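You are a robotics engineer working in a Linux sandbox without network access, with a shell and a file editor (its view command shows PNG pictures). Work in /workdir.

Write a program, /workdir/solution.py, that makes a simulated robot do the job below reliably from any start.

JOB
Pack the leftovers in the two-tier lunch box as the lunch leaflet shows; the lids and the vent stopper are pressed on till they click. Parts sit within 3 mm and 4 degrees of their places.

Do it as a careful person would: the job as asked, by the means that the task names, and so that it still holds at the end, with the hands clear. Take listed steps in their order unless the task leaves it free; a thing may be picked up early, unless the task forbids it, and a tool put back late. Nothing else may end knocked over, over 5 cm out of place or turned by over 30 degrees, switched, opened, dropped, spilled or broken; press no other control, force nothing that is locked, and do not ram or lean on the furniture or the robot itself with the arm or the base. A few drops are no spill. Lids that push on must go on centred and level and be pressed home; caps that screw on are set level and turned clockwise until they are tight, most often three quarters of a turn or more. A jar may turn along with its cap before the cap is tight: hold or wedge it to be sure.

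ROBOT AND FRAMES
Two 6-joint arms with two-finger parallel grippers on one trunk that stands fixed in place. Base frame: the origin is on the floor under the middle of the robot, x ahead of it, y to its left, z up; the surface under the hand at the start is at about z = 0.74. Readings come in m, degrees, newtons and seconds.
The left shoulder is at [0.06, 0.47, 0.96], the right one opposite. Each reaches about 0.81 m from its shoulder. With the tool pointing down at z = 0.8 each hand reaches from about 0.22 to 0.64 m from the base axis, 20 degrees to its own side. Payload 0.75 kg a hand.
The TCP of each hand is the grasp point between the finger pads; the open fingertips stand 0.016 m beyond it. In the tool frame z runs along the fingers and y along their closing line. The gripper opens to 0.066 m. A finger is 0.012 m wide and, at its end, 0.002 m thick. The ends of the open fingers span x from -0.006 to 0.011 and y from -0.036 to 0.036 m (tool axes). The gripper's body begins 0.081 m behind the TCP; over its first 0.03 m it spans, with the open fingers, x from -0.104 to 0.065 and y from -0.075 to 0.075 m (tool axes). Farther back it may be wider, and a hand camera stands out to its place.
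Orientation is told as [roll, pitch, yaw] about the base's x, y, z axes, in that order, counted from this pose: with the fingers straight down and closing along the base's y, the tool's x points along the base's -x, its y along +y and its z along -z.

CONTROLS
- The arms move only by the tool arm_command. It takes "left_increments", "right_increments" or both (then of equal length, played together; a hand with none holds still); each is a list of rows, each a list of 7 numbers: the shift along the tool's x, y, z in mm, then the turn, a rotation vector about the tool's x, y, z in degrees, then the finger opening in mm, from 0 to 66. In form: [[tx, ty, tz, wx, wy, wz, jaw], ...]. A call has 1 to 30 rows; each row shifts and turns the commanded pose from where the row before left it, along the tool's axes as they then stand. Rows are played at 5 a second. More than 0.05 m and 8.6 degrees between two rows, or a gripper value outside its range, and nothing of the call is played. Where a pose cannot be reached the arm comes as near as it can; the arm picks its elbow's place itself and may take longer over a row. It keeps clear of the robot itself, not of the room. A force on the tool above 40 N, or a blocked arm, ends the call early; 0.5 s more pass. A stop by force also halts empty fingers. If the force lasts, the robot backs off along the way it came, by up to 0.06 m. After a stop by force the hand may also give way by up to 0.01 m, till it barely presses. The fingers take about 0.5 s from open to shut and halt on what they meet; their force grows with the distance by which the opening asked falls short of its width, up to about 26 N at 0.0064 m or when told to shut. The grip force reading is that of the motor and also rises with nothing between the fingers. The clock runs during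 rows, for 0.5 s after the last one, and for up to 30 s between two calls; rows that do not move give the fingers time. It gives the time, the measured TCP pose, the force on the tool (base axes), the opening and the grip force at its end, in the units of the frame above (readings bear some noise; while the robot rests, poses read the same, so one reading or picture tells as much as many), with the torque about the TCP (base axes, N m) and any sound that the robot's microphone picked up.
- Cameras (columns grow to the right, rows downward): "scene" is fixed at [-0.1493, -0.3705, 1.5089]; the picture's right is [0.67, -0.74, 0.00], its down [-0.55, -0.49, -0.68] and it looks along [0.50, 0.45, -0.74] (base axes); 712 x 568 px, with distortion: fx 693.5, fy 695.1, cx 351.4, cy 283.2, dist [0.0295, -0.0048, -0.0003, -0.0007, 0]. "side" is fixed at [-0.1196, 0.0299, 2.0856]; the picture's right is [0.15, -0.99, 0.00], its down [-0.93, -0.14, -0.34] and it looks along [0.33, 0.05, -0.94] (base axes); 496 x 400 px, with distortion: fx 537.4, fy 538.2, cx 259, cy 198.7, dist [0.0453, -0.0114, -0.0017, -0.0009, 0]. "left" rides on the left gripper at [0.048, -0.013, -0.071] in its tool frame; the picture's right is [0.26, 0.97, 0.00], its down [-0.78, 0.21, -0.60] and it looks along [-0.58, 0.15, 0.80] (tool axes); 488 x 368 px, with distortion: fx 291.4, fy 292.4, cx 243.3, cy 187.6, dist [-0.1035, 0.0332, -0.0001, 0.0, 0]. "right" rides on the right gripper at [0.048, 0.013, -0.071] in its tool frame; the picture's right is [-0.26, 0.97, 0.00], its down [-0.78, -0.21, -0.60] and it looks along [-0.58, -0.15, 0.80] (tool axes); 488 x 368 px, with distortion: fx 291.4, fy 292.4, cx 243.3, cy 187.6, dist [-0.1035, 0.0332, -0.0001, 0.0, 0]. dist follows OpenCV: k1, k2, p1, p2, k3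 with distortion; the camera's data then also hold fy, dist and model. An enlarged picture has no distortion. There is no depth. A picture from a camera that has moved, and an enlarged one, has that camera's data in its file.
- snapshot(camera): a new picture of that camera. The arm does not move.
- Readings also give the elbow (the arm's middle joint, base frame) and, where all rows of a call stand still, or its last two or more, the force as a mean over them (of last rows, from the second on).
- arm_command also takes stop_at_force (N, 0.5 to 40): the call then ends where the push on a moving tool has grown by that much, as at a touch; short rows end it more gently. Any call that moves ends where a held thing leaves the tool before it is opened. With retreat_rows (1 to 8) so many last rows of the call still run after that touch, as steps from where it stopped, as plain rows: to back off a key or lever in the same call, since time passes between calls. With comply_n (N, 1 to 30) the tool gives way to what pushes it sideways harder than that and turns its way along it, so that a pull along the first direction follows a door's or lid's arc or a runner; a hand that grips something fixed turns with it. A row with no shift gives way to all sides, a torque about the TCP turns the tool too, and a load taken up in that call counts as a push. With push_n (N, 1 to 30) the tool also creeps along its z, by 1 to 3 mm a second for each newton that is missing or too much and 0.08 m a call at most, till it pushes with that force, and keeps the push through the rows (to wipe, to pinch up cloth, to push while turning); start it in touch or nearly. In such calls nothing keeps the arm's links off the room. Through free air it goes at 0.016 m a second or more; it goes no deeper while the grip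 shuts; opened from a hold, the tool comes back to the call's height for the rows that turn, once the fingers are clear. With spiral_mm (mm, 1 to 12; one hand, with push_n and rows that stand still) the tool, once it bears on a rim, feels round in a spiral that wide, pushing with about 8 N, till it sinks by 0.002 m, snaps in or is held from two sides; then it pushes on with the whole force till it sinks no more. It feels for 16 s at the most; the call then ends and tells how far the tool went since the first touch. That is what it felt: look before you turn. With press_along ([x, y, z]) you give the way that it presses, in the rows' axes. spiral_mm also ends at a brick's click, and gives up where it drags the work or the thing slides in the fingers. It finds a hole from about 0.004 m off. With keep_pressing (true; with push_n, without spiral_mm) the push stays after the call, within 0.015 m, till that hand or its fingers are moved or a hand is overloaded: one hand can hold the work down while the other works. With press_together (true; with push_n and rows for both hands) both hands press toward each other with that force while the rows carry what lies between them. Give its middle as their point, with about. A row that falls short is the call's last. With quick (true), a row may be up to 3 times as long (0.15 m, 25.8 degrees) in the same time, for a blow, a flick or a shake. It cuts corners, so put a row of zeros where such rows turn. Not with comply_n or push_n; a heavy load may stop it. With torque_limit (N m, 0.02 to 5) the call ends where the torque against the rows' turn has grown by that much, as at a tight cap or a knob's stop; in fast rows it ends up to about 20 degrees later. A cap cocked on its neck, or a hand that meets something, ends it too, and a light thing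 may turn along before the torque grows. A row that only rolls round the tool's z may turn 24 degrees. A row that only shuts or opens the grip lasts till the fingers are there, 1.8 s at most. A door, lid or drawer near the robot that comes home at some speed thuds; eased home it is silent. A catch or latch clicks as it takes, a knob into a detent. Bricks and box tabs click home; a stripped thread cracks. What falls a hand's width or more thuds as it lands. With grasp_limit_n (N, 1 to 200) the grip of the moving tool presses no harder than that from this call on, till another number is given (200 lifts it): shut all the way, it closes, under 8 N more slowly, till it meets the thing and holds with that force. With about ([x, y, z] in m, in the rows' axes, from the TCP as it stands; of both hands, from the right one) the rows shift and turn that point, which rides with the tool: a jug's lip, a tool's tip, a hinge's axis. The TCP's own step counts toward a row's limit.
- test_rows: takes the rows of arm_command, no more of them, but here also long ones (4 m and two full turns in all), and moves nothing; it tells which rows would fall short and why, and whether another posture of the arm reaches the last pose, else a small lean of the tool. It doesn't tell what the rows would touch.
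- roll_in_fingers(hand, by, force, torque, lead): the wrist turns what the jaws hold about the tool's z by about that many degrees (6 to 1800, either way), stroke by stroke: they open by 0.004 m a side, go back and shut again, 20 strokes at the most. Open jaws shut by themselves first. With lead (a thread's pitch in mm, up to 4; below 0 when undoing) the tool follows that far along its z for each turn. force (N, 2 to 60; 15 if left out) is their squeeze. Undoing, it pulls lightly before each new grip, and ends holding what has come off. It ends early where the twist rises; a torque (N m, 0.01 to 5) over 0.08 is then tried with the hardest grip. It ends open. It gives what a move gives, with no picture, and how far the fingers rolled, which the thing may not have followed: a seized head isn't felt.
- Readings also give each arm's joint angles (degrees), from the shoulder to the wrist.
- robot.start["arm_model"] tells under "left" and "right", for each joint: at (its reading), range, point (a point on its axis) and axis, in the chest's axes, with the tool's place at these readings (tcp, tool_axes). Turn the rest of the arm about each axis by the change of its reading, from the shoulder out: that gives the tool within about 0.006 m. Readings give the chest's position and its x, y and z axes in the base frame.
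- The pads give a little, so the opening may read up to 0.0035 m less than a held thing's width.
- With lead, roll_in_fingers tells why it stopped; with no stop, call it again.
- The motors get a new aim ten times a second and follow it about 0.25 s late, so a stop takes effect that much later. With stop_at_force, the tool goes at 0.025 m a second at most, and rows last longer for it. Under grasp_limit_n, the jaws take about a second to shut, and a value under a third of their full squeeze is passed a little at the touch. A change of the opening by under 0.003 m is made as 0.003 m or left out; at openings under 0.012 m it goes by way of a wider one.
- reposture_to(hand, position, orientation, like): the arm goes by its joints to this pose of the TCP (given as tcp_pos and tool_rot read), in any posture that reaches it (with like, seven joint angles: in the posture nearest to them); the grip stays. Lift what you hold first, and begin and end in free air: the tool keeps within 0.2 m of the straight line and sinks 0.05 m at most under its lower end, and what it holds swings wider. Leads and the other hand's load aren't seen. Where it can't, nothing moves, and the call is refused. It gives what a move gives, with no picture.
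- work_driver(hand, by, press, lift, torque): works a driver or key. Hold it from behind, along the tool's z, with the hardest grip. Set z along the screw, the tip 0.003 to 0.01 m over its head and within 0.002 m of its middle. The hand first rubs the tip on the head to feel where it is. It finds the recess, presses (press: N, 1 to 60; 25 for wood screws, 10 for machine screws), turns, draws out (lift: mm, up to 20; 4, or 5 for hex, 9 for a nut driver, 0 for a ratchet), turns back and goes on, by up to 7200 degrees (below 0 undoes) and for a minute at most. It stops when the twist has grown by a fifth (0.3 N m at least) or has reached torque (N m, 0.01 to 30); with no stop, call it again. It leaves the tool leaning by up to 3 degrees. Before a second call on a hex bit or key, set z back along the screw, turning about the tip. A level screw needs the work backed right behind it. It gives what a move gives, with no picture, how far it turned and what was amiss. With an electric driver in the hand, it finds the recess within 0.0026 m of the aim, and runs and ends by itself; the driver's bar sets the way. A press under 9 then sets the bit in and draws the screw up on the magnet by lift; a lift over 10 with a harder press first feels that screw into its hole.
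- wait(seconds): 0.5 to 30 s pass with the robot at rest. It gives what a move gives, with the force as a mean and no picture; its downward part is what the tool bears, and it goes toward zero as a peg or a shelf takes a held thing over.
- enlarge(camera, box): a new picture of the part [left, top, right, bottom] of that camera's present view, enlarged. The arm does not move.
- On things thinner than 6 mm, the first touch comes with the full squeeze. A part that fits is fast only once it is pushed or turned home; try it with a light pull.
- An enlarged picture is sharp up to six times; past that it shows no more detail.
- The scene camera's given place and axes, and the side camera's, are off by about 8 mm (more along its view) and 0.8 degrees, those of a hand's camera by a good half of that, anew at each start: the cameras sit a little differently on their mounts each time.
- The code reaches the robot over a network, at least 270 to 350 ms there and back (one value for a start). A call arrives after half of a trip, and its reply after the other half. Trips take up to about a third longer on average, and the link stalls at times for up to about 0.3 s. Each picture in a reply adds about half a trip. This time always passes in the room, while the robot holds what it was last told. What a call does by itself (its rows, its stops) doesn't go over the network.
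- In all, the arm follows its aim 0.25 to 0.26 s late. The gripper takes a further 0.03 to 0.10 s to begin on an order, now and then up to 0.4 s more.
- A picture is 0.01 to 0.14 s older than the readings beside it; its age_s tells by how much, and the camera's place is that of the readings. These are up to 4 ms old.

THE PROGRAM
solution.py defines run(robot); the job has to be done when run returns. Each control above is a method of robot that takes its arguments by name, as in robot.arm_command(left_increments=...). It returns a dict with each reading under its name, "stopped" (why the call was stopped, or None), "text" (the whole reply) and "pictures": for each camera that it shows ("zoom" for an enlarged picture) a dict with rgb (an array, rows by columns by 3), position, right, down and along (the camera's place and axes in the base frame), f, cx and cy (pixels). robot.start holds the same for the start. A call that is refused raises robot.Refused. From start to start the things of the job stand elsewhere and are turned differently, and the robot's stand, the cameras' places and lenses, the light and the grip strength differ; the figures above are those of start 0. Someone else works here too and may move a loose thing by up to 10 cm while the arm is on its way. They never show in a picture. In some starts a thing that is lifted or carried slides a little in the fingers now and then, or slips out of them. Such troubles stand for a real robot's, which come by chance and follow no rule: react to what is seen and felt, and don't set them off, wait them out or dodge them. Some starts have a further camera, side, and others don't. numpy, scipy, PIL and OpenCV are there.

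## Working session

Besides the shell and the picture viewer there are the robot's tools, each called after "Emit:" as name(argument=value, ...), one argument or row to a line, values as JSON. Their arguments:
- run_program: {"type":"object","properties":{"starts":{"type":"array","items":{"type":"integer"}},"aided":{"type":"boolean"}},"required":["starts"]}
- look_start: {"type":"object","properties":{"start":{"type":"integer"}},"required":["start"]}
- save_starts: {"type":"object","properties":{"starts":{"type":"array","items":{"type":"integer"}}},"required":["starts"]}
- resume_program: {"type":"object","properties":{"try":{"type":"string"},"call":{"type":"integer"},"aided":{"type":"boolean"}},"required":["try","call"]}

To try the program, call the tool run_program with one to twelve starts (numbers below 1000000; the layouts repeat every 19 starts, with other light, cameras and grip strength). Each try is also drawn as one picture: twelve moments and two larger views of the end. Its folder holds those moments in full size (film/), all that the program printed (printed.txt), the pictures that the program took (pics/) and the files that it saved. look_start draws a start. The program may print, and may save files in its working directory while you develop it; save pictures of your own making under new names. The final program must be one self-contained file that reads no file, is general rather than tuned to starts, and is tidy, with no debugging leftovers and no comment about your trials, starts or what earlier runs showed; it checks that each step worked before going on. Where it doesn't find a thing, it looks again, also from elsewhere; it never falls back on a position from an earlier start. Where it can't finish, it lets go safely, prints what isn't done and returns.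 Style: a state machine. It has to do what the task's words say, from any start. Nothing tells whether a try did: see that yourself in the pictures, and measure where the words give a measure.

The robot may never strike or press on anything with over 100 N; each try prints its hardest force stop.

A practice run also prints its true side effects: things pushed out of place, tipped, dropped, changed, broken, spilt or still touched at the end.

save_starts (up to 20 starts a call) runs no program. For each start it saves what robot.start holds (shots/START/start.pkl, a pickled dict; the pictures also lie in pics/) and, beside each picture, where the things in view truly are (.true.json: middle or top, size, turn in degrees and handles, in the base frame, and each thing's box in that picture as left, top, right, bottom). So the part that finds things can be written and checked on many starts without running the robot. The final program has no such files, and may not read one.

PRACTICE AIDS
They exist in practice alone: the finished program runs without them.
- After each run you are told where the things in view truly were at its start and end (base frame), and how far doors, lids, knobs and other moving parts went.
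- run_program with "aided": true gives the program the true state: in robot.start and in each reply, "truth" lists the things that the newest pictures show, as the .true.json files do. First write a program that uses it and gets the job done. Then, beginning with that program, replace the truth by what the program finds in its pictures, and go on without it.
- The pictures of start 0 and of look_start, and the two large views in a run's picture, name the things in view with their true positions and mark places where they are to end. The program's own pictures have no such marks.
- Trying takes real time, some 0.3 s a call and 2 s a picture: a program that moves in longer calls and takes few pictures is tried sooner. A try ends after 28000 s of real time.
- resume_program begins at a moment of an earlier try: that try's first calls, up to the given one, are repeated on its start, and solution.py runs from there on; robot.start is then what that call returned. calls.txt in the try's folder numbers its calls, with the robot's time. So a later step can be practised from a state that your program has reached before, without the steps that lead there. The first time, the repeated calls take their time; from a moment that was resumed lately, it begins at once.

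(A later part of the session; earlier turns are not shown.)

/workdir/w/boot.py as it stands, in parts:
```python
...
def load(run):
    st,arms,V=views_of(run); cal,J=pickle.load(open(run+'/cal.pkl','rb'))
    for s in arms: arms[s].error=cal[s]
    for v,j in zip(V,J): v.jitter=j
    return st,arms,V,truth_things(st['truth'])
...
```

```bash
cd /workdir && sed -n 393,456p runs/023_start5/dev.txt | cut -c1-200; grep -c . runs/023_start5/calls.txt; grep -h "STOPPED" runs/02[123]_*/dev.txt | sort | uniq -c; grep -l STOPPED runs/02[123]_*/dev.txt
```

```text
> plan rice ball call 540 t=990
  leg right relay cost 3.1 pick [-0.    0.   49.86] place [238.01 -42.19 773.  ] [ 0.    0.   45.65] open 56 cpu 4.6
> approach rice ball call 546 t=1000
  look 548 cal (0.2 -0.1 1.1|0.1 -0.1 0.0) box (-1.2 0.4 -0.0|-0.0 0.0 -0.0) low:33/33 ric:44/44 +8
  look 550 cal (0.7 0.5 0.3|0.1 -0.1 -0.1) box (-0.7 0.0 -0.0|-0.0 0.0 -0.1) ric:66/76 +6
> grasp rice ball call 550 t=1005
  settle 552 (-0.2 0.8 0.2|0.2 -0.1 -0.1) F [-1.  -1.  -1.7]
  settle 553 (-0.2 -0.3 0.2|-0.0 -0.1 -0.0) F [-2.  -1.4 -0.3]
  gap 38.9 (-0.8 0.0 0.5|0.0 0.0 0.0)
> carry rice ball call 555 t=1012
  STOPPED stopped in row 7 (right hand): the held thing left the tool; the commanded pose is now the measured one
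  EXC Interrupted stopped in row 7 (right hand): the held thing left the tool; the commanded pose is now the measured one ['carry', 'close_in', 'travel', 'follow', 'play']
  SETBACK 1 carry rice ball -> recover call 556
> recover rice ball call 556 t=1015
> dropped rice ball call 558 t=1017
  SETBACK 2 dropped rice ball -> search call 561
> search rice ball call 561 t=1020
  look 566 cal (-0.4 0.0 1.2|0.1 0.0 -0.0) box (1.4 0.1 0.0|-0.0 -0.0 0.7) low:8/14 +6
  look 568 cal (-0.1 -0.1 1.0|0.1 -0.0 0.0) box (1.2 -0.1 -0.0|-0.0 -0.0 0.8)  +8
  look 570 cal (0.2 -0.3 0.6|0.1 -0.0 0.0) box (0.8 -0.3 -0.0|-0.0 -0.0 0.3)  +2
> plan rice ball call 570 t=1032
  leg right relay cost 3.4 pick [  0.     0.   -22.16] place [238.65 -43.   773.  ] [ 0.    0.   30.85] open 56 cpu 4.4
> approach rice ball call 573 t=1042
  look 575 cal (0.8 -0.1 0.4|-0.0 -0.2 0.0) box (0.0 0.0 0.0|0.0 0.0 0.0) ric:44/44 +9
  look 577 cal (1.1 0.3 0.2|-0.0 -0.1 0.0) box (0.0 0.0 0.0|0.0 0.0 0.0) ric:65/75 +7
> grasp rice ball call 577 t=1048
  settle 579 (-0.7 -0.9 0.2|-0.1 0.2 -0.1) F [-2.1 -0.4 -1.2]
  settle 581 (0.0 0.3 -0.2|0.0 -0.2 -0.0) F [ 1.3 -0.2 -0.5]
  gap 39.4 (-0.6 0.0 -0.1|0.0 0.0 0.0)
> carry rice ball call 583 t=1056
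  STOPPED stopped in row 5 (right hand): the held thing left the tool; the commanded pose is now the measured one
  EXC Interrupted stopped in row 5 (right hand): the held thing left the tool; the commanded pose is now the measured one ['carry', 'close_in', 'travel', 'follow', 'play']
  SETBACK 3 carry rice ball -> recover call 584
> recover rice ball call 584 t=1058
> dropped rice ball call 586 t=1060
  SETBACK 4 dropped rice ball -> search call 589
> search rice ball call 589 t=1063
  look 594 cal (0.2 -0.0 1.0|0.1 -0.1 -0.1) box (-0.0 0.3 -0.0|-0.0 0.0 -0.4)  +9
  look 596 cal (0.3 -0.0 0.6|0.1 -0.1 -0.0) box (-0.2 0.0 -0.0|-0.0 0.0 -0.3)  +10
  look 598 cal (0.4 0.0 0.7|0.1 -0.1 -0.0) box (-0.1 -0.0 -0.0|-0.0 0.0 -0.4)  +3
> plan rice ball call 598 t=1076
  SETBACK 5 plan rice ball -> approach call 604
  leg right relay cost 4.1 pick [ 0.    0.   13.73] place [239.22 -45.02 773.  ] [0.   0.   0.46] open 56 cpu 4.3
> approach rice ball call 604 t=1085
  look 606 cal (0.3 0.3 0.5|0.1 -0.1 0.0) box (0.0 0.0 0.0|0.0 0.0 0.0) ric:44/44 +8
  look 608 cal (0.7 0.6 0.2|0.1 -0.1 0.0) box (0.0 0.0 0.0|0.0 0.0 0.0) ric:72/76 +7
> grasp rice ball call 608 t=1090
  settle 611 (1.1 0.4 1.1|0.1 -0.2 0.0) F [ 1.1 -0.1 -0.2]
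  settle 614 (-0.2 -0.8 0.3|-0.2 0.2 -0.1) F [-1.5 -0.5 -0.2]
  gap 39.3 (0.3 0.0 0.6|0.0 0.0 0.0)
> carry rice ball call 616 t=1099
  load q0.91 seen0.76 (0.1 0.1 1.4|0.0 0.0 0.0) gap 39.3
  look 618 cal (0.2 0.1 0.8|0.1 -0.0 0.0) box (0.0 0.0 0.0|0.0 0.0 0.0) div:0/12 +7
  load q0.81 seen0.74 (0.1 0.1 1.5|0.0 0.0 0.0) gap 39.3
  look 620 cal (0.2 0.3 0.2|0.0 -0.0 0.0) box (0.0 0.0 0.0|0.0 0.0 0.0)  +1
> set_down rice ball call 620 t=1106
  settle 622 (0.3 0.4 0.2|0.0 0.0 -0.0) F [ 0.2  1.9 -0.8]
  settle 623 (0.1 0.5 -0.2|0.1 0.0 -0.0) F [ 1.8  4.4 -1.8]
  lower 624 entry 3 (-0.5 -2.0 0.8|-0.4 0.1 -0.0) F [-1.5 -4.1 -1.4]
> release rice ball call 624 t=1113
> plan rice ball call 627 t=1117
  leg left last cost 0.9 pick [ 0.    0.   15.46] place [441.26  67.46 773.93] [ 0.   -0.    0.46] open 56 cpu 2.9
> preview rice ball call 631 t=1124
  look 633 cal (-0.3 0.4 0.7|0.1 0.1 0.1) box (-0.3 1.4 -0.0|-0.0 -0.0 0.1) low:127/128 +8
1724
      1   STOPPED stopped in row 5 (left hand): the held thing left the tool; the commanded pose is now the measured one
      2   STOPPED stopped in row 5 (right hand): the held thing left the tool; the commanded pose is now the measured one
      1   STOPPED stopped in row 6 (left hand): the held thing left the tool; the commanded pose is now the measured one
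      1   STOPPED stopped in row 7 (right hand): the held thing left the tool; the commanded pose is now the measured one
runs/021_start0/dev.txt
runs/022_start15/dev.txt
runs/023_start5/dev.txt
```

```bash
cd /workdir && python3 w/fin.py runs/023_*; grep -nE "RESULT|OFF|AUDIT|JAM|SETBACK|MISSES|EXC|HEARD|STOPPED|others" runs/023_start9/dev.txt | cut -c1-230 | head -90
```

```text
023_start11 div:1.0 chi:1.3/-2 chi:1.5 spi:1.9 spi:1.1 ric:0.5 ric:0.5 upp:1.0 div2:0.0 sau:1.3 sau:1.1 flu:1.5 flu:1.9 plu:1.5 plu:2.6
023_start13 div:1.4 chi:0.5 chi:0.5 spi:2.0 spi:0.5 ric:0.5 ric:1.5 upp:1.4 div2:0.0 sau:0.5 sau:0.5 flu:2.4 flu:1.0 plu:1.2 plu:0.6
023_start14 div:0.0 chi:1.3/-2 chi:1.6 spi:2.2 spi:1.6 ric:1.5 ric:2.7 upp:1.4 div2:1.0 sau:2.1 sau:0.8 flu*2.9 flu:1.1 plu:1.6 plu:1.0
023_start15 div:0.0 chi:1.6 chi:1.1/-2 spi:1.6 spi:0.7 ric:1.9 ric:2.1 upp:1.0 div2:0.0 sau:0.7 sau:1.2 flu:0.7 flu:0.7 plu*3.0 plu:0.7
023_start17 div:1.4 chi:2.2 chi:2.2 spi:1.3 spi:0.8 ric:1.5 ric:1.9 upp:1.4 div2:1.0 sau:1.2 sau:1.6
023_start18 div:1.0 chi:2.2 chi:0.7 spi:1.2 spi:0.7 ric:0.7 ric:1.0 upp:1.0 div2:1.0 sau:0.3 sau:1.6 flu:0.7 flu:1.2 plu:0.8 plu:1.3
023_start3 div:0.0 chi:1.0 chi:0.0/-2 spi:1.0 spi:1.4 ric:1.4 ric:1.4 upp:1.0 div2:0.0 sau:0.0 sau:1.0 flu:2.2 flu:1.4 plu:1.0 plu:1.4
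023_start5 div:0.0 chi:2.2 chi:1.0 spi:1.4 spi:1.4 ric:1.0 ric:1.4 upp:1.4 div2:1.4 sau:1.4 sau:1.0
023_start8 div:0.0 chi:2.1 chi:0.6 spi*2.8 spi:0.9 ric:0.9 ric:0.7 upp:1.4 div2:1.0 sau:1.7 sau:1.6 flu:2.6 flu*4.5 plu:2.6 plu:1.4
023_start9 div:1.0 chi:2.4 chi:2.4/2 spi*4.3 spi*4.2 ric:2.3 ric:1.7 upp:1.0 div2:0.0 sau:1.9 sau:1.5 flu:2.1 flu:0.3 plu*3.0 plu:1.8
9:  MISSES lower tier 0.00 0.58 [385.01 108.9  767.31] [[0.338, 0.063, 0.767]]
10:  SETBACK 1 preview divider -> find_box call 40
40:  others
42:  RESULT divider [0.6 0.2 4.1] yaw 0.0 TRUE [ 1. -1.  4.] yaw 0 tilt 0 corr 0 setb 1
68:  OFF chicken piece [-52.6 -29.6   4. ] yaw 2.8 TRUE [-52.1 -29.2   4. ] yaw 2 tilt 0
69:  others chi [-52.6 -29.6   4. ] [-52.1 -29.2   4. ] ;
87:  others
89:  RESULT chicken piece [-51.7 -30.9   4. ] yaw 0.3 TRUE [-51.1 -31.2   4. ] yaw 0 tilt 0 corr 1 setb 0
134:  others
136:  RESULT chicken piece [-50.9  30.7   4. ] yaw 2.0 TRUE [-50.   30.8   4. ] yaw 1 tilt 0 corr 0 setb 0
162:  others
164:  RESULT spinach clump [-50.8 -31.7  26. ] yaw 0.0 TRUE [-50.2 -32.3  26. ] yaw 0 tilt 0 corr 0 setb 0
190:  others
192:  RESULT spinach clump [-51.4  29.3  26. ] yaw 0.0 TRUE [-51.   28.8  26. ] yaw 0 tilt 0 corr 0 setb 0
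218:  OFF rice ball [ 51.3 -33.4   4. ] yaw 0.0 TRUE [ 51.9 -33.8   4. ] yaw 0 tilt 0
219:  others ric [ 51.3 -33.4   4. ] [ 51.9 -33.8   4. ] ;
237:  others
239:  RESULT rice ball [ 51.4 -30.7   4. ] yaw 0.0 TRUE [ 52.  -30.8   4. ] yaw 0 tilt 0 corr 1 setb 0
270:  SETBACK 1 grasp rice ball -> search call 456
301:  OFF rice ball [52.1 32.5  4. ] yaw 0.0 TRUE [53.2 32.2  4. ] yaw 0 tilt 0
302:  others
320:  others
322:  RESULT rice ball [51.6 31.8  4. ] yaw 0.0 TRUE [52.2 32.2  4. ] yaw 0 tilt 0 corr 1 setb 1
334:  SETBACK 1 grasp upper tier -> search call 563
365:  others
367:  RESULT upper tier [-0.4  0.9 48. ] yaw 0.2 TRUE [ 0.  0. 48.] yaw 0 tilt 0 corr 0 setb 1
379:  SETBACK 1 grasp divider -> search call 630
410:  others
412:  RESULT divider [-0.2  1.   9.9] yaw 0.1 TRUE [ 0.  1. 10.] yaw 0 tilt 0 corr 0 setb 1
438:  others
440:  RESULT sauce pot [-51.1 -32.1  10. ] yaw 0.0 TRUE [-51.2 -32.2  10. ] yaw 0 tilt 0 corr 0 setb 0
466:  others
468:  RESULT sauce pot [-51.3  29.8  10. ] yaw 0.0 TRUE [-51.   29.8  10. ] yaw 0 tilt 0 corr 0 setb 0
499:  HEARD 813 snap
504:  RESULT pot lid [-50.3 -30.8  29. ] yaw 0.0  corr 0 setb 0
508:  OFF closed pot [-50.9 -28.9   9.9] yaw 0.0 TRUE [-51.1 -29.2  10. ] yaw 0 tilt 0
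509:  others clo [-50.9 -28.9   9.9] [-51.1 -29.2  10. ] ;
527:  OFF closed pot [-50.8 -28.3  10. ] yaw 0.0 TRUE [-51.  -28.2  10. ] yaw 0 tilt 0
528:  others clo [-50.8 -28.3  10. ] [-51.  -28.2  10. ] ;
546:  OFF closed pot [-50.6 -28.8  10. ] yaw 0.0 TRUE [-51.1 -29.2  10. ] yaw 0 tilt 0
547:  others clo [-50.6 -28.8  10. ] [-51.1 -29.2  10. ] ;
565:  OFF closed pot [-51.2 -28.6  10. ] yaw 0.0 TRUE [-51.  -28.2  10. ] yaw 0 tilt 0
566:  others clo [-51.2 -28.6  10. ] [-51.  -28.2  10. ] ;
584:  others
586:  RESULT closed pot [-50.1 -29.6  10. ] yaw 0.0 TRUE [-50.1 -29.3  10. ] yaw 0 tilt 0 corr 4 setb 0
619:  HEARD 1018 snap
624:  RESULT pot lid [-51.1  29.1  29. ] yaw 0.0  corr 0 setb 0
628:  others
630:  RESULT closed pot [-52.1  31.6   9.9] yaw 0.0 TRUE [-51.9  31.8  10. ] yaw 0 tilt 0 corr 0 setb 0
656:  others
658:  RESULT fluted cup [ 51.8 -30.7  10. ] yaw 0.0 TRUE [ 52.  -30.8   9.5] yaw 0 tilt 0 corr 0 setb 0
703:  others
705:  RESULT fluted cup [50.8 32.1 10. ] yaw 0.0 TRUE [51.2 32.2  9.5] yaw 0 tilt 0 corr 0 setb 0
729:  others
731:  RESULT plum [ 52.5 -30.   14. ] yaw 0.0 TRUE [ 53.  -29.9  14.1] yaw 0 tilt 0 corr 0 setb 0
762:  SETBACK 1 grasp plum -> search call 1217
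791:  others
793:  RESULT plum [50.8 29.9 14. ] yaw 0.0 TRUE [51.1 30.2 14.1] yaw 0 tilt 0 corr 0 setb 1
825:  HEARD 1327 snap
832:  others
834:  RESULT lid [-1.7  2.5 45. ] yaw 0.4  corr 1 setb 0
871:  HEARD 1397 snap
878:  others
880:  RESULT vent stopper [-0.2 -0.5 29. ] yaw 0.0  corr 0 setb 0
```

```bash
cd /workdir && cat w/fin.py; sed -n '258,272p;323,336p;368,381p;750,764p' runs/023_start9/dev.txt | cut -c1-200
```

```text
"""True places of the packed things over time (aided runs): prints the last known and the worst ones."""
from series import *
def rel_truth(log):
    box={}; hist=[]
    for n,(name,k,rep,p) in enumerate(log):
        tr=rep.get('truth')
        if not tr: continue
        now={KN[u['name']]:u for u in tr if KN.get(u['name']) in (LOWER_TIER,UPPER_TIER)}; box.update(now); row=[]
        for u in tr:
            kind=KN.get(u['name'])
            if kind in (None,LOWER_TIER): continue
            z=u['centre'][2]-kind.size[2]/2; tier=UPPER_TIER if z>.792 and kind is not UPPER_TIER else LOWER_TIER
            b=box.get(tier)
            if not b: continue
            B=flat_pose(*b['centre'][:2],b['centre'][2]-.027,b['yaw']*DEG); p=apply(inverse(B),[*u['centre'][:2],z])*1e3
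            if abs(p[0])<90 and abs(p[1])<60 and -3<p[2]<(52 if kind is UPPER_TIER else 32):
                key=(kind.name[:3]+('2' if kind is DIVIDER and tier is UPPER_TIER else ''),0 if kind in (DIVIDER,UPPER_TIER) else int(np.sign(p[1])))
                off=p[:2]-(np.sign(p[:2])*(51,31) if key[1] else 0)
                row.append((key,off,wrap(u['yaw']*DEG-yaw_of(B),np.pi/2)/DEG if kind.period else 0,p[2]))
        hist.append((n+1,row))
    return hist
if __name__=='__main__':
  for run in sys.argv[1:]:
    if not os.path.exists(run+'/log.pkl'): continue
    st,log=pickle.load(open(run+'/log.pkl','rb')); last={}
    for n,row in rel_truth(log):
        for key,off,yaw,z in row: last[key]=(n,off,yaw,z)
    print(run[5:],' '.join('%s%s%.1f%s'%(k[0],'*' if norm(v[1])>2.7 or abs(v[2])>3 else ':',norm(v[1]),'/%d'%round(v[2]) if abs(v[2])>1.5 else '') for k,v in sorted(last.items(),key=lambda kv:kv[1][0])))
> release rice ball call 433 t=818
> plan rice ball call 436 t=822
  leg left last cost 0.7 pick [ 0.   10.   47.39] place [386.81  92.2  772.36] [   0.     10.   -102.74] open 56 cpu 2.7
> preview rice ball call 439 t=833
  look 441 cal (0.2 -0.0 0.2|0.0 -0.1 -0.1) box (0.3 0.7 -0.0|-0.0 -0.0 0.2) low:174/174 +13
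  look 443 cal (0.2 0.2 0.1|0.0 -0.0 -0.1) box (0.4 0.6 -0.0|-0.0 -0.0 0.1) low:85/85 +6
> approach rice ball call 443 t=839
  look 445 cal (0.2 0.4 0.7|-0.0 0.1 0.0) box (-0.3 0.0 -0.0|0.0 -0.0 0.2) low:68/68 ric:37/41 +8
  look 447 cal (0.7 0.1 0.0|-0.1 0.1 0.1) box (-0.3 -0.3 0.0|0.0 -0.0 0.2) div:9/36 ric:65/69 +4
> grasp rice ball call 447 t=847
  settle 449 (-0.2 -0.0 1.2|-0.0 0.0 -0.0) F [-2.3  6.5 -0.2]
  settle 454 (2.2 -0.0 8.3|-0.3 -0.1 0.1) F [-2.   5.7  2.2]
  SETBACK 1 grasp rice ball -> search call 456
  gap 65.9 None
> search rice ball call 456 t=855
> plan upper tier call 543 t=1004
  leg left last cost 0.0 pick [  0.     0.   -89.14] place [340.5  129.62 837.16] [-0.    0.    2.33] open 16 cpu 0.1
> preview upper tier call 543 t=1004
  look 545 cal (0.1 0.2 0.1|0.0 -0.1 -0.0) box (-0.2 0.2 -0.0|-0.0 0.0 -0.0) upp:26/26 low:104/104 +6
  look 547 cal (0.1 0.1 -0.2|0.1 -0.1 -0.1) box (-0.0 0.1 -0.0|-0.0 0.0 0.0) upp:11/11 low:66/66 spi:4/12 +6
> approach upper tier call 547 t=1011
  look 549 cal (0.5 0.1 0.5|0.1 -0.1 -0.1) box (-0.5 0.8 -0.0|-0.0 -0.0 -0.1) upp:112/112 low:13/13 +10
  look 551 cal (0.4 -0.1 -0.1|0.1 -0.1 -0.1) box (-0.8 0.7 0.0|-0.0 -0.0 -0.1) upp:61/61 +1
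> grasp upper tier call 551 t=1017
  settle 556 (-0.3 1.1 0.5|0.4 0.1 0.1) F [ 3.2 -1.6 -1.3]
  settle 561 (-3.0 2.7 -1.1|0.6 0.7 -0.1) F [ 0.1  0.9 -0.5]
  SETBACK 1 grasp upper tier -> search call 563
  gap 65.9 None
> search upper tier call 563 t=1029
> plan divider call 609 t=1101
  leg left last cost 0.0 pick [0.   0.   0.89] place [337.29  90.52 833.14] [  0.     0.   -87.31] open 17 cpu 0.1
> preview divider call 610 t=1101
  look 612 cal (0.3 0.3 0.3|-0.0 -0.0 -0.1) box (0.4 0.6 -0.0|-0.0 0.0 -0.1) upp:146/152 +9
  look 614 cal (0.4 0.2 0.1|-0.0 -0.0 -0.0) box (0.4 0.6 -0.0|0.0 -0.0 -0.1) upp:205/205 +8
> approach divider call 614 t=1106
  look 616 cal (-0.1 0.2 0.5|0.1 0.0 -0.1) box (0.0 0.0 0.0|0.0 0.0 0.0) div:53/55 +1
  look 618 cal (-0.1 -0.0 -0.0|0.0 0.0 -0.0) box (0.0 0.0 0.0|0.0 0.0 0.0) div:77/84 +0
> grasp divider call 618 t=1111
  settle 623 (-2.7 3.0 3.0|0.6 0.7 -0.2) F [ 1.6 -1.4 -2.2]
  settle 628 (-3.9 2.3 2.9|0.6 1.0 -0.3) F [-1.3 -0.8 -2. ]
  SETBACK 1 grasp divider -> search call 630
  gap 66.1 None
> search divider call 630 t=1122
> release plum call 1191 t=2030
> plan plum call 1194 t=2034
  leg left last cost 1.4 pick [ 0.    0.   33.19] place [391.26 101.58 842.15] [  0.     0.   -42.01] open 45 cpu 1.1
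> preview plum call 1197 t=2039
  look 1199 cal (0.6 0.9 0.7|0.1 -0.1 -0.0) box (-0.5 -0.4 -0.0|0.0 -0.0 0.1) upp:122/124 plu:18/18 +5
  look 1201 cal (1.0 0.7 0.2|-0.0 -0.1 -0.1) box (-0.4 -0.7 -0.0|0.0 0.0 0.0) upp:71/72 +5
> approach plum call 1201 t=2045
  look 1203 cal (0.5 0.4 0.2|0.1 -0.0 0.0) box (-0.1 -0.2 -0.0|0.0 -0.0 0.0) upp:102/102 plu:30/30 +5
  look 1205 cal (0.6 0.2 0.6|-0.0 0.0 0.1) box (-0.1 -0.4 -0.0|-0.0 0.0 0.0) div:0/12 plu:50/50 +0
> grasp plum call 1205 t=2052
  settle 1210 (1.0 1.1 2.3|0.2 0.3 -0.1) F [0.3 0.6 0. ]
  settle 1215 (-0.4 3.5 -2.9|0.7 0.4 0.0) F [-2.4  5.9 -0.1]
  SETBACK 1 grasp plum -> search call 1217
  gap 66.1 None
> search plum call 1217 t=2066
```

```bash
cd /workdir && cat > w/t55.py <<'E'
"""calls a..b of a run: joints, tcp, text"""
from series import *
run=sys.argv[1]; a,b=map(int,sys.argv[2:4])
st,log=pickle.load(open(run+'/log.pkl','rb'))
side=sys.argv[4] if len(sys.argv)>4 else 'left'
for n in range(a,b+1):
    name,k,rep,p=log[n-1]
    if name=='arm_command':
        s=[x for x in ('left','right') if x+'_increments' in k][0]
        print(n,s,len(k[s+'_increments']),rep[s+'_tcp_pos'],rep[s+'_tool_rot'],rep[s+'_joint angles'],rep[s+'_elbow'],rep[s+'_ft_force'])
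        if len(sys.argv)>5: print('    ',rep['text'])
    else: print(n,name,rep.get('text','')[:300] if name=='test_rows' else '')
E
python3 w/t55.py runs/023_start9 618 630; python3 w/t55.py runs/023_start9 551 562;  python3 w/t55.py runs/023_start9 627 627 left 1; python3 w/t55.py runs/023_start9 609 610 left 1
```

```text
618 enlarge 
619 left 1 [0.2474, 0.4674, 0.8147] [2.2, -0.4, -7.9] [3.1, -7.3, 0.0, 154.1, -4.0, 32.7, -1.5] [0.081, 0.4687, 1.2648] [-2.0, 1.2, -0.8]
620 left 6 [0.2457, 0.4652, 0.8036] [2.2, 0.0, -8.3] [3.9, -4.4, 0.0, 154.7, -4.5, 29.7, -0.5] [0.0958, 0.468, 1.2639] [0.0, 0.7, -0.9]
621 left 4 [0.2437, 0.4649, 0.8024] [2.2, 0.2, -8.2] [4.0, -4.4, 0.0, 155.0, -4.6, 29.5, -0.2] [0.0959, 0.467, 1.264] [-0.9, 0.9, -1.0]
622 left 4 [0.2436, 0.4659, 0.8026] [2.2, 0.3, -8.1] [3.7, -4.3, 0.0, 154.9, -4.4, 29.6, -0.6] [0.0971, 0.4683, 1.264] [0.4, 1.4, -2.5]
623 left 4 [0.2445, 0.4656, 0.8025] [2.2, 0.1, -8.5] [3.7, -4.3, 0.0, 154.9, -4.5, 29.4, -0.9] [0.0971, 0.4683, 1.264] [1.6, -1.4, -2.2]
624 left 8 [0.2435, 0.4641, 0.7807] [1.7, 0.2, -8.7] [3.7, 2.0, 0.0, 155.7, -4.6, 22.5, -0.8] [0.1301, 0.465, 1.2581] [-2.3, -0.1, -2.4]
625 left 4 [0.2444, 0.4639, 0.7806] [1.8, 0.2, -8.7] [3.9, 2.0, 0.0, 155.6, -4.7, 22.5, -0.6] [0.1301, 0.465, 1.2581] [-1.5, -0.7, -2.5]
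626 left 4 [0.2451, 0.4648, 0.7808] [1.7, 0.0, -8.6] [3.5, 2.0, 0.0, 155.6, -4.4, 22.4, -1.1] [0.13, 0.4661, 1.258] [-0.2, 0.5, -1.4]
627 left 4 [0.2438, 0.4641, 0.7804] [1.7, 0.3, -8.7] [3.8, 2.1, 0.0, 155.6, -4.4, 22.6, -0.9] [0.13, 0.465, 1.2579] [-0.9, -1.3, -0.5]
628 left 4 [0.243, 0.4637, 0.7802] [1.8, 0.4, -8.8] [4.0, 2.1, 0.0, 155.6, -4.8, 22.7, -0.5] [0.13, 0.465, 1.2579] [-1.3, -0.8, -2.0]
629 left 8 [0.2442, 0.4672, 0.8136] [3.0, 0.9, -8.7] [4.2, -6.9, 0.0, 153.9, -5.5, 33.8, 0.1] [0.0832, 0.4681, 1.2648] [2.1, -0.5, -0.7]
630 left 1 [0.2443, 0.4681, 0.8137] [2.9, 0.9, -8.7] [3.8, -6.9, 0.0, 153.9, -5.3, 33.7, -0.5] [0.0832, 0.4681, 1.2648] [-1.8, 0.3, -2.0]
551 enlarge 
552 left 1 [0.4906, 0.3156, 0.8286] [1.3, 2.9, -96.9] [21.1, 30.3, 0.0, 92.2, -3.8, 57.1, -73.8] [0.249, 0.3969, 1.1889] [3.5, -1.8, 0.6]
553 left 6 [0.4901, 0.3157, 0.815] [1.1, 2.8, -97.0] [21.0, 31.6, 0.0, 92.8, -3.7, 55.2, -73.9] [0.2541, 0.3949, 1.1839] [1.2, -0.5, -1.2]
554 left 4 [0.4891, 0.316, 0.8138] [1.1, 2.7, -97.1] [21.0, 31.6, 0.0, 93.1, -3.6, 54.9, -74.1] [0.2541, 0.3949, 1.1839] [-3.7, 0.9, -2.2]
555 left 4 [0.4917, 0.3154, 0.8151] [1.2, 2.8, -97.1] [21.0, 31.8, 0.0, 92.5, -3.7, 55.2, -74.1] [0.255, 0.395, 1.1828] [0.7, 0.3, -1.6]
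556 left 4 [0.4906, 0.3142, 0.8141] [1.4, 2.7, -97.1] [21.2, 31.8, 0.0, 92.8, -3.7, 54.8, -73.9] [0.2548, 0.3952, 1.184] [3.2, -1.6, -1.3]
557 left 7 [0.4897, 0.3162, 0.7919] [0.9, 2.8, -97.5] [21.0, 34.2, 0.0, 93.4, -3.8, 52.2, -74.2] [0.263, 0.392, 1.175] [-0.8, 0.5, -0.9]
558 left 4 [0.4901, 0.3161, 0.7916] [1.1, 2.7, -97.1] [21.0, 34.2, 0.0, 93.5, -3.7, 51.9, -74.0] [0.263, 0.392, 1.175] [-1.3, -0.7, -0.6]
559 left 4 [0.4886, 0.3154, 0.7909] [0.9, 2.6, -97.2] [21.1, 34.2, 0.0, 93.7, -3.6, 51.9, -74.0] [0.263, 0.392, 1.175] [-2.9, 1.5, -1.2]
560 left 4 [0.4903, 0.3142, 0.793] [1.2, 2.7, -97.3] [21.2, 34.2, 0.0, 93.2, -3.7, 52.2, -73.9] [0.263, 0.3911, 1.175] [-1.8, 0.7, -1.1]
561 left 4 [0.4877, 0.3156, 0.7905] [0.8, 2.8, -97.4] [21.1, 34.2, 0.0, 93.8, -3.7, 52.0, -74.0] [0.263, 0.3911, 1.175] [0.1, 0.9, -0.5]
562 left 9 [0.4891, 0.3183, 0.8306] [0.3, 3.6, -97.3] [21.1, 30.3, 0.0, 91.8, -4.3, 58.6, -74.0] [0.249, 0.397, 1.189] [3.9, -1.8, -1.1]
627 left 4 [0.2438, 0.4641, 0.7804] [1.7, 0.3, -8.7] [3.8, 2.1, 0.0, 155.6, -4.4, 22.6, -0.9] [0.13, 0.465, 1.2579] [-0.9, -1.3, -0.5]
     time_s: 1166.7
left_tcp_pos: [0.2438, 0.4641, 0.7804]
left_tool_rot: [1.7, 0.3, -8.7]
left_ft_force: [-0.9, -1.3, -0.5]
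left_moment: [0.03, 0.06, -0.01]
left_finger_gap: 0.0171
left_gripper_force: 0.0
left_joint angles: [3.8, 2.1, 0.0, 155.6, -4.4, 22.6, -0.9]
left_elbow: [0.13, 0.465, 1.2579]
right_tcp_pos: [0.2923, -0.4242, 1.0024]
right_tool_rot: [1.2, 6.6, 34.4]
right_ft_force: [0.6, 0.3, 1.0]
right_moment: [-0.01, 0.01, -0.02]
right_finger_gap: 0.0655
right_gripper_force: 0.1
right_joint angles: [12.3, -17.6, 0.0, 119.7, -1.3, 84.4, -21.9]
right_elbow: [0.0269, -0.4771, 1.264]
left joints allow a turn about the tool's z of: [130.0, -140.0]
chest position: [-0.0002, 0.0, 0.96]
chest axes: [[1.0, 0.0, 0.0], [0.0, 1.0, 0.0], [0.0, 0.0, 1.0]]
609 enlarge 
610 test_rows every row is in reach
```

```bash
cd /workdir && python3 w/t55.py runs/023_start9 436 458;  python3 - <<'E'
import pickle,collections,re,glob
keys=collections.Counter(); lines=collections.Counter()
for f in sorted(glob.glob('runs/023_*/log.pkl')):
    st,log=pickle.load(open(f,'rb'))
    for n,(name,k,rep,p) in enumerate(log):
        for a in rep: keys[name,a]+=1
        if name in('arm_command','reposture_to','test_rows'):
            for l in rep['text'].split('\n'):
                l=re.sub(r'-?\d+\.?\d*','#',l)
                lines[name,l[:200]]+=1
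for k,v in lines.items(): print(v,k)
print([k for k in keys if k[0]=='arm_command'])
E
```

```text
436 right 1 [0.2361, -0.0841, 0.8065] [-2.1, 1.5, 1.8] [65.3, 29.2, 0.0, 99.3, 0.6, 54.1, 63.1] [0.1429, -0.2899, 1.193] [-1.7, -3.0, -1.2]
437 test_rows every row is in reach
438 right 17 [0.293, -0.4241, 0.9991] [1.2, 6.8, 34.3] [12.3, -17.1, 0.0, 120.0, -1.5, 83.9, -21.7] [0.0291, -0.4771, 1.2641] [0.9, -0.3, -1.1]
439 test_rows every row is in reach
440 left 16 [0.3827, 0.0645, 0.9305] [2.3, 12.1, -108.9] [55.7, 39.5, 0.0, 55.9, -11.1, 90.1, -52.9] [0.1929, 0.2739, 1.154] [4.3, -6.3, 1.1]
441 enlarge 
442 left 8 [0.3866, 0.0848, 0.8225] [1.8, 11.7, -109.5] [53.9, 42.7, 0.0, 71.3, -11.3, 71.6, -51.7] [0.2058, 0.2699, 1.14] [-0.3, 1.1, -0.8]
443 enlarge 
444 left 25 [0.2495, -0.0575, 0.9132] [-3.3, 7.2, 40.5] [68.2, 41.5, 0.0, 55.1, 5.9, 78.1, 107.9] [0.1499, 0.2438, 1.1448] [1.5, -5.7, 1.8]
445 enlarge 
446 left 8 [0.2316, -0.0697, 0.8033] [-2.8, 7.2, 40.5] [70.3, 49.8, 0.0, 61.1, 6.4, 64.0, 108.4] [0.1498, 0.218, 1.1081] [0.7, -0.8, -0.4]
447 enlarge 
448 left 1 [0.2316, -0.0701, 0.8037] [-2.9, 7.3, 40.5] [70.3, 49.8, 0.0, 61.0, 6.4, 64.0, 108.4] [0.1498, 0.218, 1.1081] [-1.0, 2.6, -0.3]
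449 left 5 [0.2311, -0.0734, 0.7909] [-2.9, 7.3, 39.6] [70.5, 51.7, 0.0, 59.9, 6.6, 63.3, 107.5] [0.151, 0.2129, 1.0991] [-2.3, 6.5, -0.2]
450 left 7 [0.2306, -0.0757, 0.7764] [-3.2, 7.4, 39.6] [70.6, 53.3, 0.0, 59.8, 6.6, 61.6, 107.5] [0.152, 0.2101, 1.0917] [-1.4, 6.2, 1.9]
451 left 4 [0.2306, -0.0759, 0.7764] [-3.2, 7.4, 39.6] [70.6, 53.3, 0.0, 59.7, 6.6, 61.6, 107.5] [0.152, 0.2101, 1.0917] [-2.5, 6.6, 2.2]
452 left 4 [0.2305, -0.0761, 0.7763] [-3.2, 7.4, 39.6] [70.6, 53.3, 0.0, 59.7, 6.6, 61.5, 107.5] [0.152, 0.2101, 1.0917] [-1.9, 4.9, 1.6]
453 left 4 [0.2305, -0.0762, 0.7763] [-3.2, 7.4, 39.6] [70.6, 53.3, 0.0, 59.7, 6.6, 61.5, 107.5] [0.1521, 0.2088, 1.091] [-1.5, 5.5, 2.5]
454 left 4 [0.2306, -0.0762, 0.7764] [-3.2, 7.4, 39.6] [70.6, 53.3, 0.0, 59.7, 6.7, 61.5, 107.5] [0.1521, 0.2088, 1.091] [-2.0, 5.7, 2.2]
455 left 7 [0.2358, -0.0696, 0.8005] [-2.4, 7.1, 40.0] [69.9, 50.7, 0.0, 59.8, 6.5, 64.9, 107.5] [0.1531, 0.2171, 1.1039] [1.2, -3.8, -0.5]
456 left 1 [0.2358, -0.0698, 0.8008] [-2.4, 7.1, 40.0] [69.9, 50.7, 0.0, 59.8, 6.5, 64.9, 107.5] [0.1531, 0.2171, 1.1039] [-1.0, 1.5, -1.7]
457 left 20 [0.3111, 0.4222, 1.0045] [3.6, 6.1, -41.7] [15.4, -16.0, 0.0, 117.9, -6.0, 82.0, -25.5] [0.036, 0.4769, 1.2651] [1.1, -1.2, 1.2]
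458 test_rows every row is in reach
22 ('reposture_to', 'time_s: #')
22 ('reposture_to', 'left_tcp_pos: [#, #, #]')
22 ('reposture_to', 'left_tool_rot: [#, #, #]')
22 ('reposture_to', 'left_ft_force: [#, #, #]')
22 ('reposture_to', 'left_moment: [#, #, #]')
22 ('reposture_to', 'left_finger_gap: #')
22 ('reposture_to', 'left_gripper_force: #')
22 ('reposture_to', 'left_joint angles: [#, #, #, #, #, #, #]')
22 ('reposture_to', 'left_elbow: [#, #, #]')
22 ('reposture_to', 'right_tcp_pos: [#, #, #]')
22 ('reposture_to', 'right_tool_rot: [#, #, #]')
22 ('reposture_to', 'right_ft_force: [#, #, #]')
22 ('reposture_to', 'right_moment: [#, #, #]')
22 ('reposture_to', 'right_finger_gap: #')
22 ('reposture_to', 'right_gripper_force: #')
22 ('reposture_to', 'right_joint angles: [#, #, #, #, #, #, #]')
22 ('reposture_to', 'right_elbow: [#, #, #]')
22 ('reposture_to', 'chest position: [#, #, #]')
22 ('reposture_to', 'chest axes: [[#, #, #], [#, #, #], [#, #, #]]')
9126 ('arm_command', 'time_s: #')
9126 ('arm_command', 'left_tcp_pos: [#, #, #]')
9126 ('arm_command', 'left_tool_rot: [#, #, #]')
9126 ('arm_command', 'left_ft_force: [#, #, #]')
9126 ('arm_command', 'left_moment: [#, #, #]')
9126 ('arm_command', 'left_finger_gap: #')
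9126 ('arm_command', 'left_gripper_force: #')
9126 ('arm_command', 'left_joint angles: [#, #, #, #, #, #, #]')
9126 ('arm_command', 'left_elbow: [#, #, #]')
9126 ('arm_command', 'right_tcp_pos: [#, #, #]')
9126 ('arm_command', 'right_tool_rot: [#, #, #]')
9126 ('arm_command', 'right_ft_force: [#, #, #]')
9126 ('arm_command', 'right_moment: [#, #, #]')
9126 ('arm_command', 'right_finger_gap: #')
9126 ('arm_command', 'right_gripper_force: #')
9126 ('arm_command', 'right_joint angles: [#, #, #, #, #, #, #]')
9126 ('arm_command', 'right_elbow: [#, #, #]')
3559 ('arm_command', "right joints allow a turn about the tool's z of: [#, #]")
9126 ('arm_command', 'chest position: [#, #, #]')
9126 ('arm_command', 'chest axes: [[#, #, #], [#, #, #], [#, #, #]]')
5567 ('arm_command', "left joints allow a turn about the tool's z of: [#, #]")
1406 ('arm_command', 'left_mean force: [#, #, #]')
1406 ('arm_command', 'right_mean force: [#, #, #]')
670 ('test_rows', 'every row is in reach')
32 ('arm_command', 'heard: snap')
73 ('test_rows', "right hand would fall short: row # (row #: the arm would meet the robot's body; short by # m and # degrees; no clear posture reaches the last pose from here; it does with the tool turned by [#, #, #] ")
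54 ('test_rows', "left hand would fall short: row # (row #: the arm would meet the robot's body; short by # m and # degrees; no clear posture reaches the last pose from here; it does with the tool turned by [#, #, #] d")
4 ('test_rows', "right hand would fall short: row # (row #: the arm would meet the robot's body; short by # m and # degrees; another posture of the arm reaches the last pose)")
9 ('arm_command', "right hand out of reach, approached as far as the arm can: row # (row #: the arm would meet the robot's body; short by # m and # degrees)")
1 ('test_rows', "left hand would fall short: row # (row #: the arm would meet the robot's body; short by # m and # degrees; another posture of the arm reaches the last pose)")
36 ('arm_command', "left hand out of reach, approached as far as the arm can: row # (row #: the arm would meet the robot's body; short by # m and # degrees)")
2 ('arm_command', 'stopped in row # (right hand): the held thing left the tool; the commanded pose is now the measured one')
38 ('arm_command', 'left hand out of reach, approached as far as the arm can: row # (row #: joint # at its end (# is at the shoulder); short by # m and # degrees)')
3 ('test_rows', 'left hand would fall short: row #, #, #, #, # (row #: joint # at its end (# is at the shoulder); short by # m and # degrees; no clear posture reaches the last pose from here; it does with the tool tur')
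1 ('test_rows', 'left hand would fall short: row #, #, #, # (row #: joint # at its end (# is at the shoulder); short by # m and # degrees; no clear posture reaches the last pose from here; it does with the tool turned')
1 ('test_rows', 'left hand would fall short: row #, #, # (row #: joint # at its end (# is at the shoulder); short by # m and # degrees; another posture of the arm reaches the last pose)')
91 ('test_rows', 'left hand would fall short: row #, #, #, #, #, #, # (row #: joint # at its end (# is at the shoulder); short by # m and # degrees; no clear posture reaches the last pose from here)')
214 ('test_rows', 'left hand would fall short: row #, #, #, #, #, # (row #: joint # at its end (# is at the shoulder); short by # m and # degrees; no clear posture reaches the last pose from here)')
34 ('test_rows', 'left hand would fall short: row #, #, #, #, #, #, #, # (row #: joint # at its end (# is at the shoulder); short by # m and # degrees; no clear posture reaches the last pose from here)')
9 ('test_rows', 'left hand would fall short: row #, #, #, #, #, #, #, # (row #: joint # at its end (# is at the shoulder); short by # m and # degrees; no clear posture reaches the last pose from here; it does with the')
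22 ('test_rows', 'left hand would fall short: row #, #, #, #, #, #, # (row #: joint # at its end (# is at the shoulder); short by # m and # degrees; no clear posture reaches the last pose from here; it does with the to')
21 ('test_rows', 'left hand would fall short: row #, #, #, #, #, # (row #: joint # at its end (# is at the shoulder); short by # m and # degrees; no clear posture reaches the last pose from here; it does with the tool ')
3 ('test_rows', 'left hand would fall short: row #, #, #, #, #, #, # (row #: joint # at its end (# is at the shoulder); short by # m and # degrees; another posture of the arm reaches the last pose)')
2 ('test_rows', "right hand would fall short: row #, # (row #: the arm would meet the robot's body; short by # m and # degrees; no clear posture reaches the last pose from here; it does with the tool turned by [#, #, ")
[('arm_command', 'stopped'), ('arm_command', 'text'), ('arm_command', 'time_s'), ('arm_command', 'left_tcp_pos'), ('arm_command', 'left_tool_rot'), ('arm_command', 'left_ft_force'), ('arm_command', 'left_moment'), ('arm_command', 'left_finger_gap'), ('arm_command', 'left_gripper_force'), ('arm_command', 'left_joint angles'), ('arm_command', 'left_elbow'), ('arm_command', 'right_tcp_pos'), ('arm_command', 'right_tool_rot'), ('arm_command', 'right_ft_force'), ('arm_command', 'right_moment'), ('arm_command', 'right_finger_gap'), ('arm_command', 'right_gripper_force'), ('arm_command', 'right_joint angles'), ('arm_command', 'right_elbow'), ('arm_command', "right joints allow a turn about the tool's z of"), ('arm_command', 'chest position'), ('arm_command', 'chest axes'), ('arm_command', 'truth'), ('arm_command', "left joints allow a turn about the tool's z of"), ('arm_command', 'left_mean force'), ('arm_command', 'right_mean force'),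 ('arm_command', 'heard'), ('arm_command', 'right hand out of reach, approached as far as the arm can'), ('arm_command', 'left hand out of reach, approached as far as the arm can'), ('arm_command', 'stopped in row 7 (right hand)'), ('arm_command', 'stopped in row 5 (right hand)')]
```

```bash
cd /workdir && python3 - <<'E'
import pickle,collections,re,glob
for f in sorted(glob.glob('runs/02[123]_*/log.pkl')):
    st,log=pickle.load(open(f,'rb')); c=0
    for n,(name,k,rep,p) in enumerate(log):
        if name=='arm_command':
            for a in rep:
                if 'out of reach' in a:
                    s=a.split()[0]; c+=1
                    if c<=4: print(f[5:-8],n+1,s,len(k[s+'_increments']),rep[s+'_tcp_pos'],rep[s+'_tool_rot'],rep[s+'_joint angles'],rep[a])
    if c: print('   total',c)
E
```

```text
021_start9 1144 right 6 [0.3921, -0.2376, 1.1066] [-0.9, 21.8, -0.4] [30.1, 25.4, 0.0, 47.9, 12.5, 125.6, 35.8] row 4 (row 4: joint 5 at its end (1 is at the shoulder); short by 0.003 m and 0.0 degrees)
021_start9 1146 right 6 [0.3918, -0.2378, 1.1069] [-0.9, 21.9, -0.4] [30.0, 25.4, 0.0, 47.9, 12.5, 125.7, 35.8] row 2 (row 2: joint 5 at its end (1 is at the shoulder); short by 0.006 m and 0.0 degrees)
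021_start9 1148 right 6 [0.3917, -0.2379, 1.1071] [-0.9, 21.9, -0.4] [30.0, 25.3, 0.0, 47.9, 12.5, 125.7, 35.8] row 2 (row 2: joint 5 at its end (1 is at the shoulder); short by 0.006 m and 0.0 degrees)
021_start9 1150 right 6 [0.3918, -0.238, 1.1071] [-0.9, 21.9, -0.4] [30.0, 25.3, 0.0, 47.9, 12.5, 125.7, 35.8] row 2 (row 2: joint 5 at its end (1 is at the shoulder); short by 0.006 m and 0.0 degrees)
   total 12
022_start18 257 right 6 [0.3949, -0.2326, 1.1123] [0.4, 19.6, 3.8] [30.9, 25.8, 0.0, 45.4, 11.3, 125.7, 32.4] row 5 (row 5: joint 5 at its end (1 is at the shoulder); short by 0.004 m and 0.0 degrees)
022_start18 259 right 6 [0.395, -0.2326, 1.1125] [0.4, 19.6, 3.8] [30.9, 25.8, 0.0, 45.4, 11.3, 125.7, 32.4] row 2 (row 2: joint 5 at its end (1 is at the shoulder); short by 0.006 m and 0.0 degrees)
022_start18 261 right 6 [0.3949, -0.2327, 1.1127] [0.4, 19.6, 3.8] [30.9, 25.8, 0.0, 45.4, 11.3, 125.7, 32.4] row 2 (row 2: joint 5 at its end (1 is at the shoulder); short by 0.006 m and 0.0 degrees)
022_start18 263 right 6 [0.3952, -0.2326, 1.1125] [0.5, 19.5, 3.8] [30.9, 25.8, 0.0, 45.4, 11.3, 125.6, 32.4] row 2 (row 2: joint 5 at its end (1 is at the shoulder); short by 0.006 m and 0.0 degrees)
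   total 12
023_start13 1282 right 8 [0.2076, -0.0252, 0.7833] [-0.2, 2.3, -178.2] [72.5, 36.6, 0.0, 90.8, -2.7, 51.6, -107.6] row 5 (row 5: the arm would meet the robot's body; short by 0.003 m and 0.0 degrees)
023_start13 1284 right 5 [0.2075, -0.0254, 0.7829] [-0.2, 2.3, -178.2] [72.6, 36.7, 0.0, 90.9, -2.8, 51.6, -107.6] row 1 (row 1: the arm would meet the robot's body; short by 0.016 m and 1.0 degrees)
023_start13 1285 right 4 [0.2073, -0.026, 0.7825] [-0.1, 2.3, -178.2] [72.6, 36.7, 0.0, 90.9, -2.8, 51.6, -107.6] row 1 (row 1: the arm would meet the robot's body; short by 0.017 m and 2.0 degrees)
023_start13 1286 right 4 [0.2072, -0.0261, 0.7823] [-0.1, 2.3, -178.2] [72.6, 36.7, 0.0, 90.9, -2.8, 51.6, -107.6] row 1 (row 1: the arm would meet the robot's body; short by 0.016 m and 1.0 degrees)
   total 9
023_start17 827 left 8 [0.2382, -0.0478, 0.7884] [4.3, -2.0, -37.7] [72.7, 51.6, 0.0, 60.4, -4.9, 69.0, 36.8] row 5 (row 5: the arm would meet the robot's body; short by 0.005 m and 0.0 degrees)
023_start17 834 left 6 [0.2377, -0.0457, 0.7715] [4.7, -1.1, -38.8] [72.6, 53.5, 0.0, 60.2, -4.8, 68.2, 35.7] row 1 (row 1: the arm would meet the robot's body; short by 0.007 m and 1.0 degrees)
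023_start17 835 left 4 [0.2376, -0.0454, 0.771] [4.8, -1.0, -38.8] [72.6, 53.5, 0.0, 60.2, -4.8, 68.2, 35.7] row 1 (row 1: the arm would meet the robot's body; short by 0.015 m and 1.0 degrees)
023_start17 836 left 4 [0.2375, -0.0452, 0.7703] [4.8, -1.0, -38.8] [72.6, 53.5, 0.0, 60.3, -4.8, 68.2, 35.7] row 1 (row 1: the arm would meet the robot's body; short by 0.02 m and 2.0 degrees)
   total 6
023_start5 1030 left 6 [0.2315, -0.045, 0.7668] [2.5, -2.6, -17.3] [72.9, 52.5, 0.0, 63.1, -3.8, 65.1, 57.3] row 3 (row 3: the arm would meet the robot's body; short by 0.007 m and 0.0 degrees)
023_start5 1031 left 4 [0.2314, -0.0448, 0.7664] [2.5, -2.6, -17.3] [72.9, 52.5, 0.0, 63.1, -3.8, 65.1, 57.2] row 1 (row 1: the arm would meet the robot's body; short by 0.013 m and 1.0 degrees)
023_start5 1032 left 4 [0.2314, -0.0447, 0.766] [2.5, -2.5, -17.3] [72.9, 52.5, 0.0, 63.1, -3.8, 65.1, 57.2] row 1 (row 1: the arm would meet the robot's body; short by 0.011 m and 1.0 degrees)
023_start5 1033 left 4 [0.2313, -0.0445, 0.7656] [2.6, -2.5, -17.3] [72.9, 52.6, 0.0, 63.2, -3.8, 65.1, 57.2] row 1 (row 1: the arm would meet the robot's body; short by 0.011 m and 1.0 degrees)
   total 63
023_start9 450 left 7 [0.2306, -0.0757, 0.7764] [-3.2, 7.4, 39.6] [70.6, 53.3, 0.0, 59.8, 6.6, 61.6, 107.5] row 3 (row 3: the arm would meet the robot's body; short by 0.006 m and 0.0 degrees)
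023_start9 451 left 4 [0.2306, -0.0759, 0.7764] [-3.2, 7.4, 39.6] [70.6, 53.3, 0.0, 59.7, 6.6, 61.6, 107.5] row 1 (row 1: the arm would meet the robot's body; short by 0.013 m and 1.0 degrees)
023_start9 452 left 4 [0.2305, -0.0761, 0.7763] [-3.2, 7.4, 39.6] [70.6, 53.3, 0.0, 59.7, 6.6, 61.5, 107.5] row 1 (row 1: the arm would meet the robot's body; short by 0.012 m and 0.0 degrees)
023_start9 453 left 4 [0.2305, -0.0762, 0.7763] [-3.2, 7.4, 39.6] [70.6, 53.3, 0.0, 59.7, 6.6, 61.5, 107.5] row 1 (row 1: the arm would meet the robot's body; short by 0.012 m and 1.0 degrees)
   total 5
```

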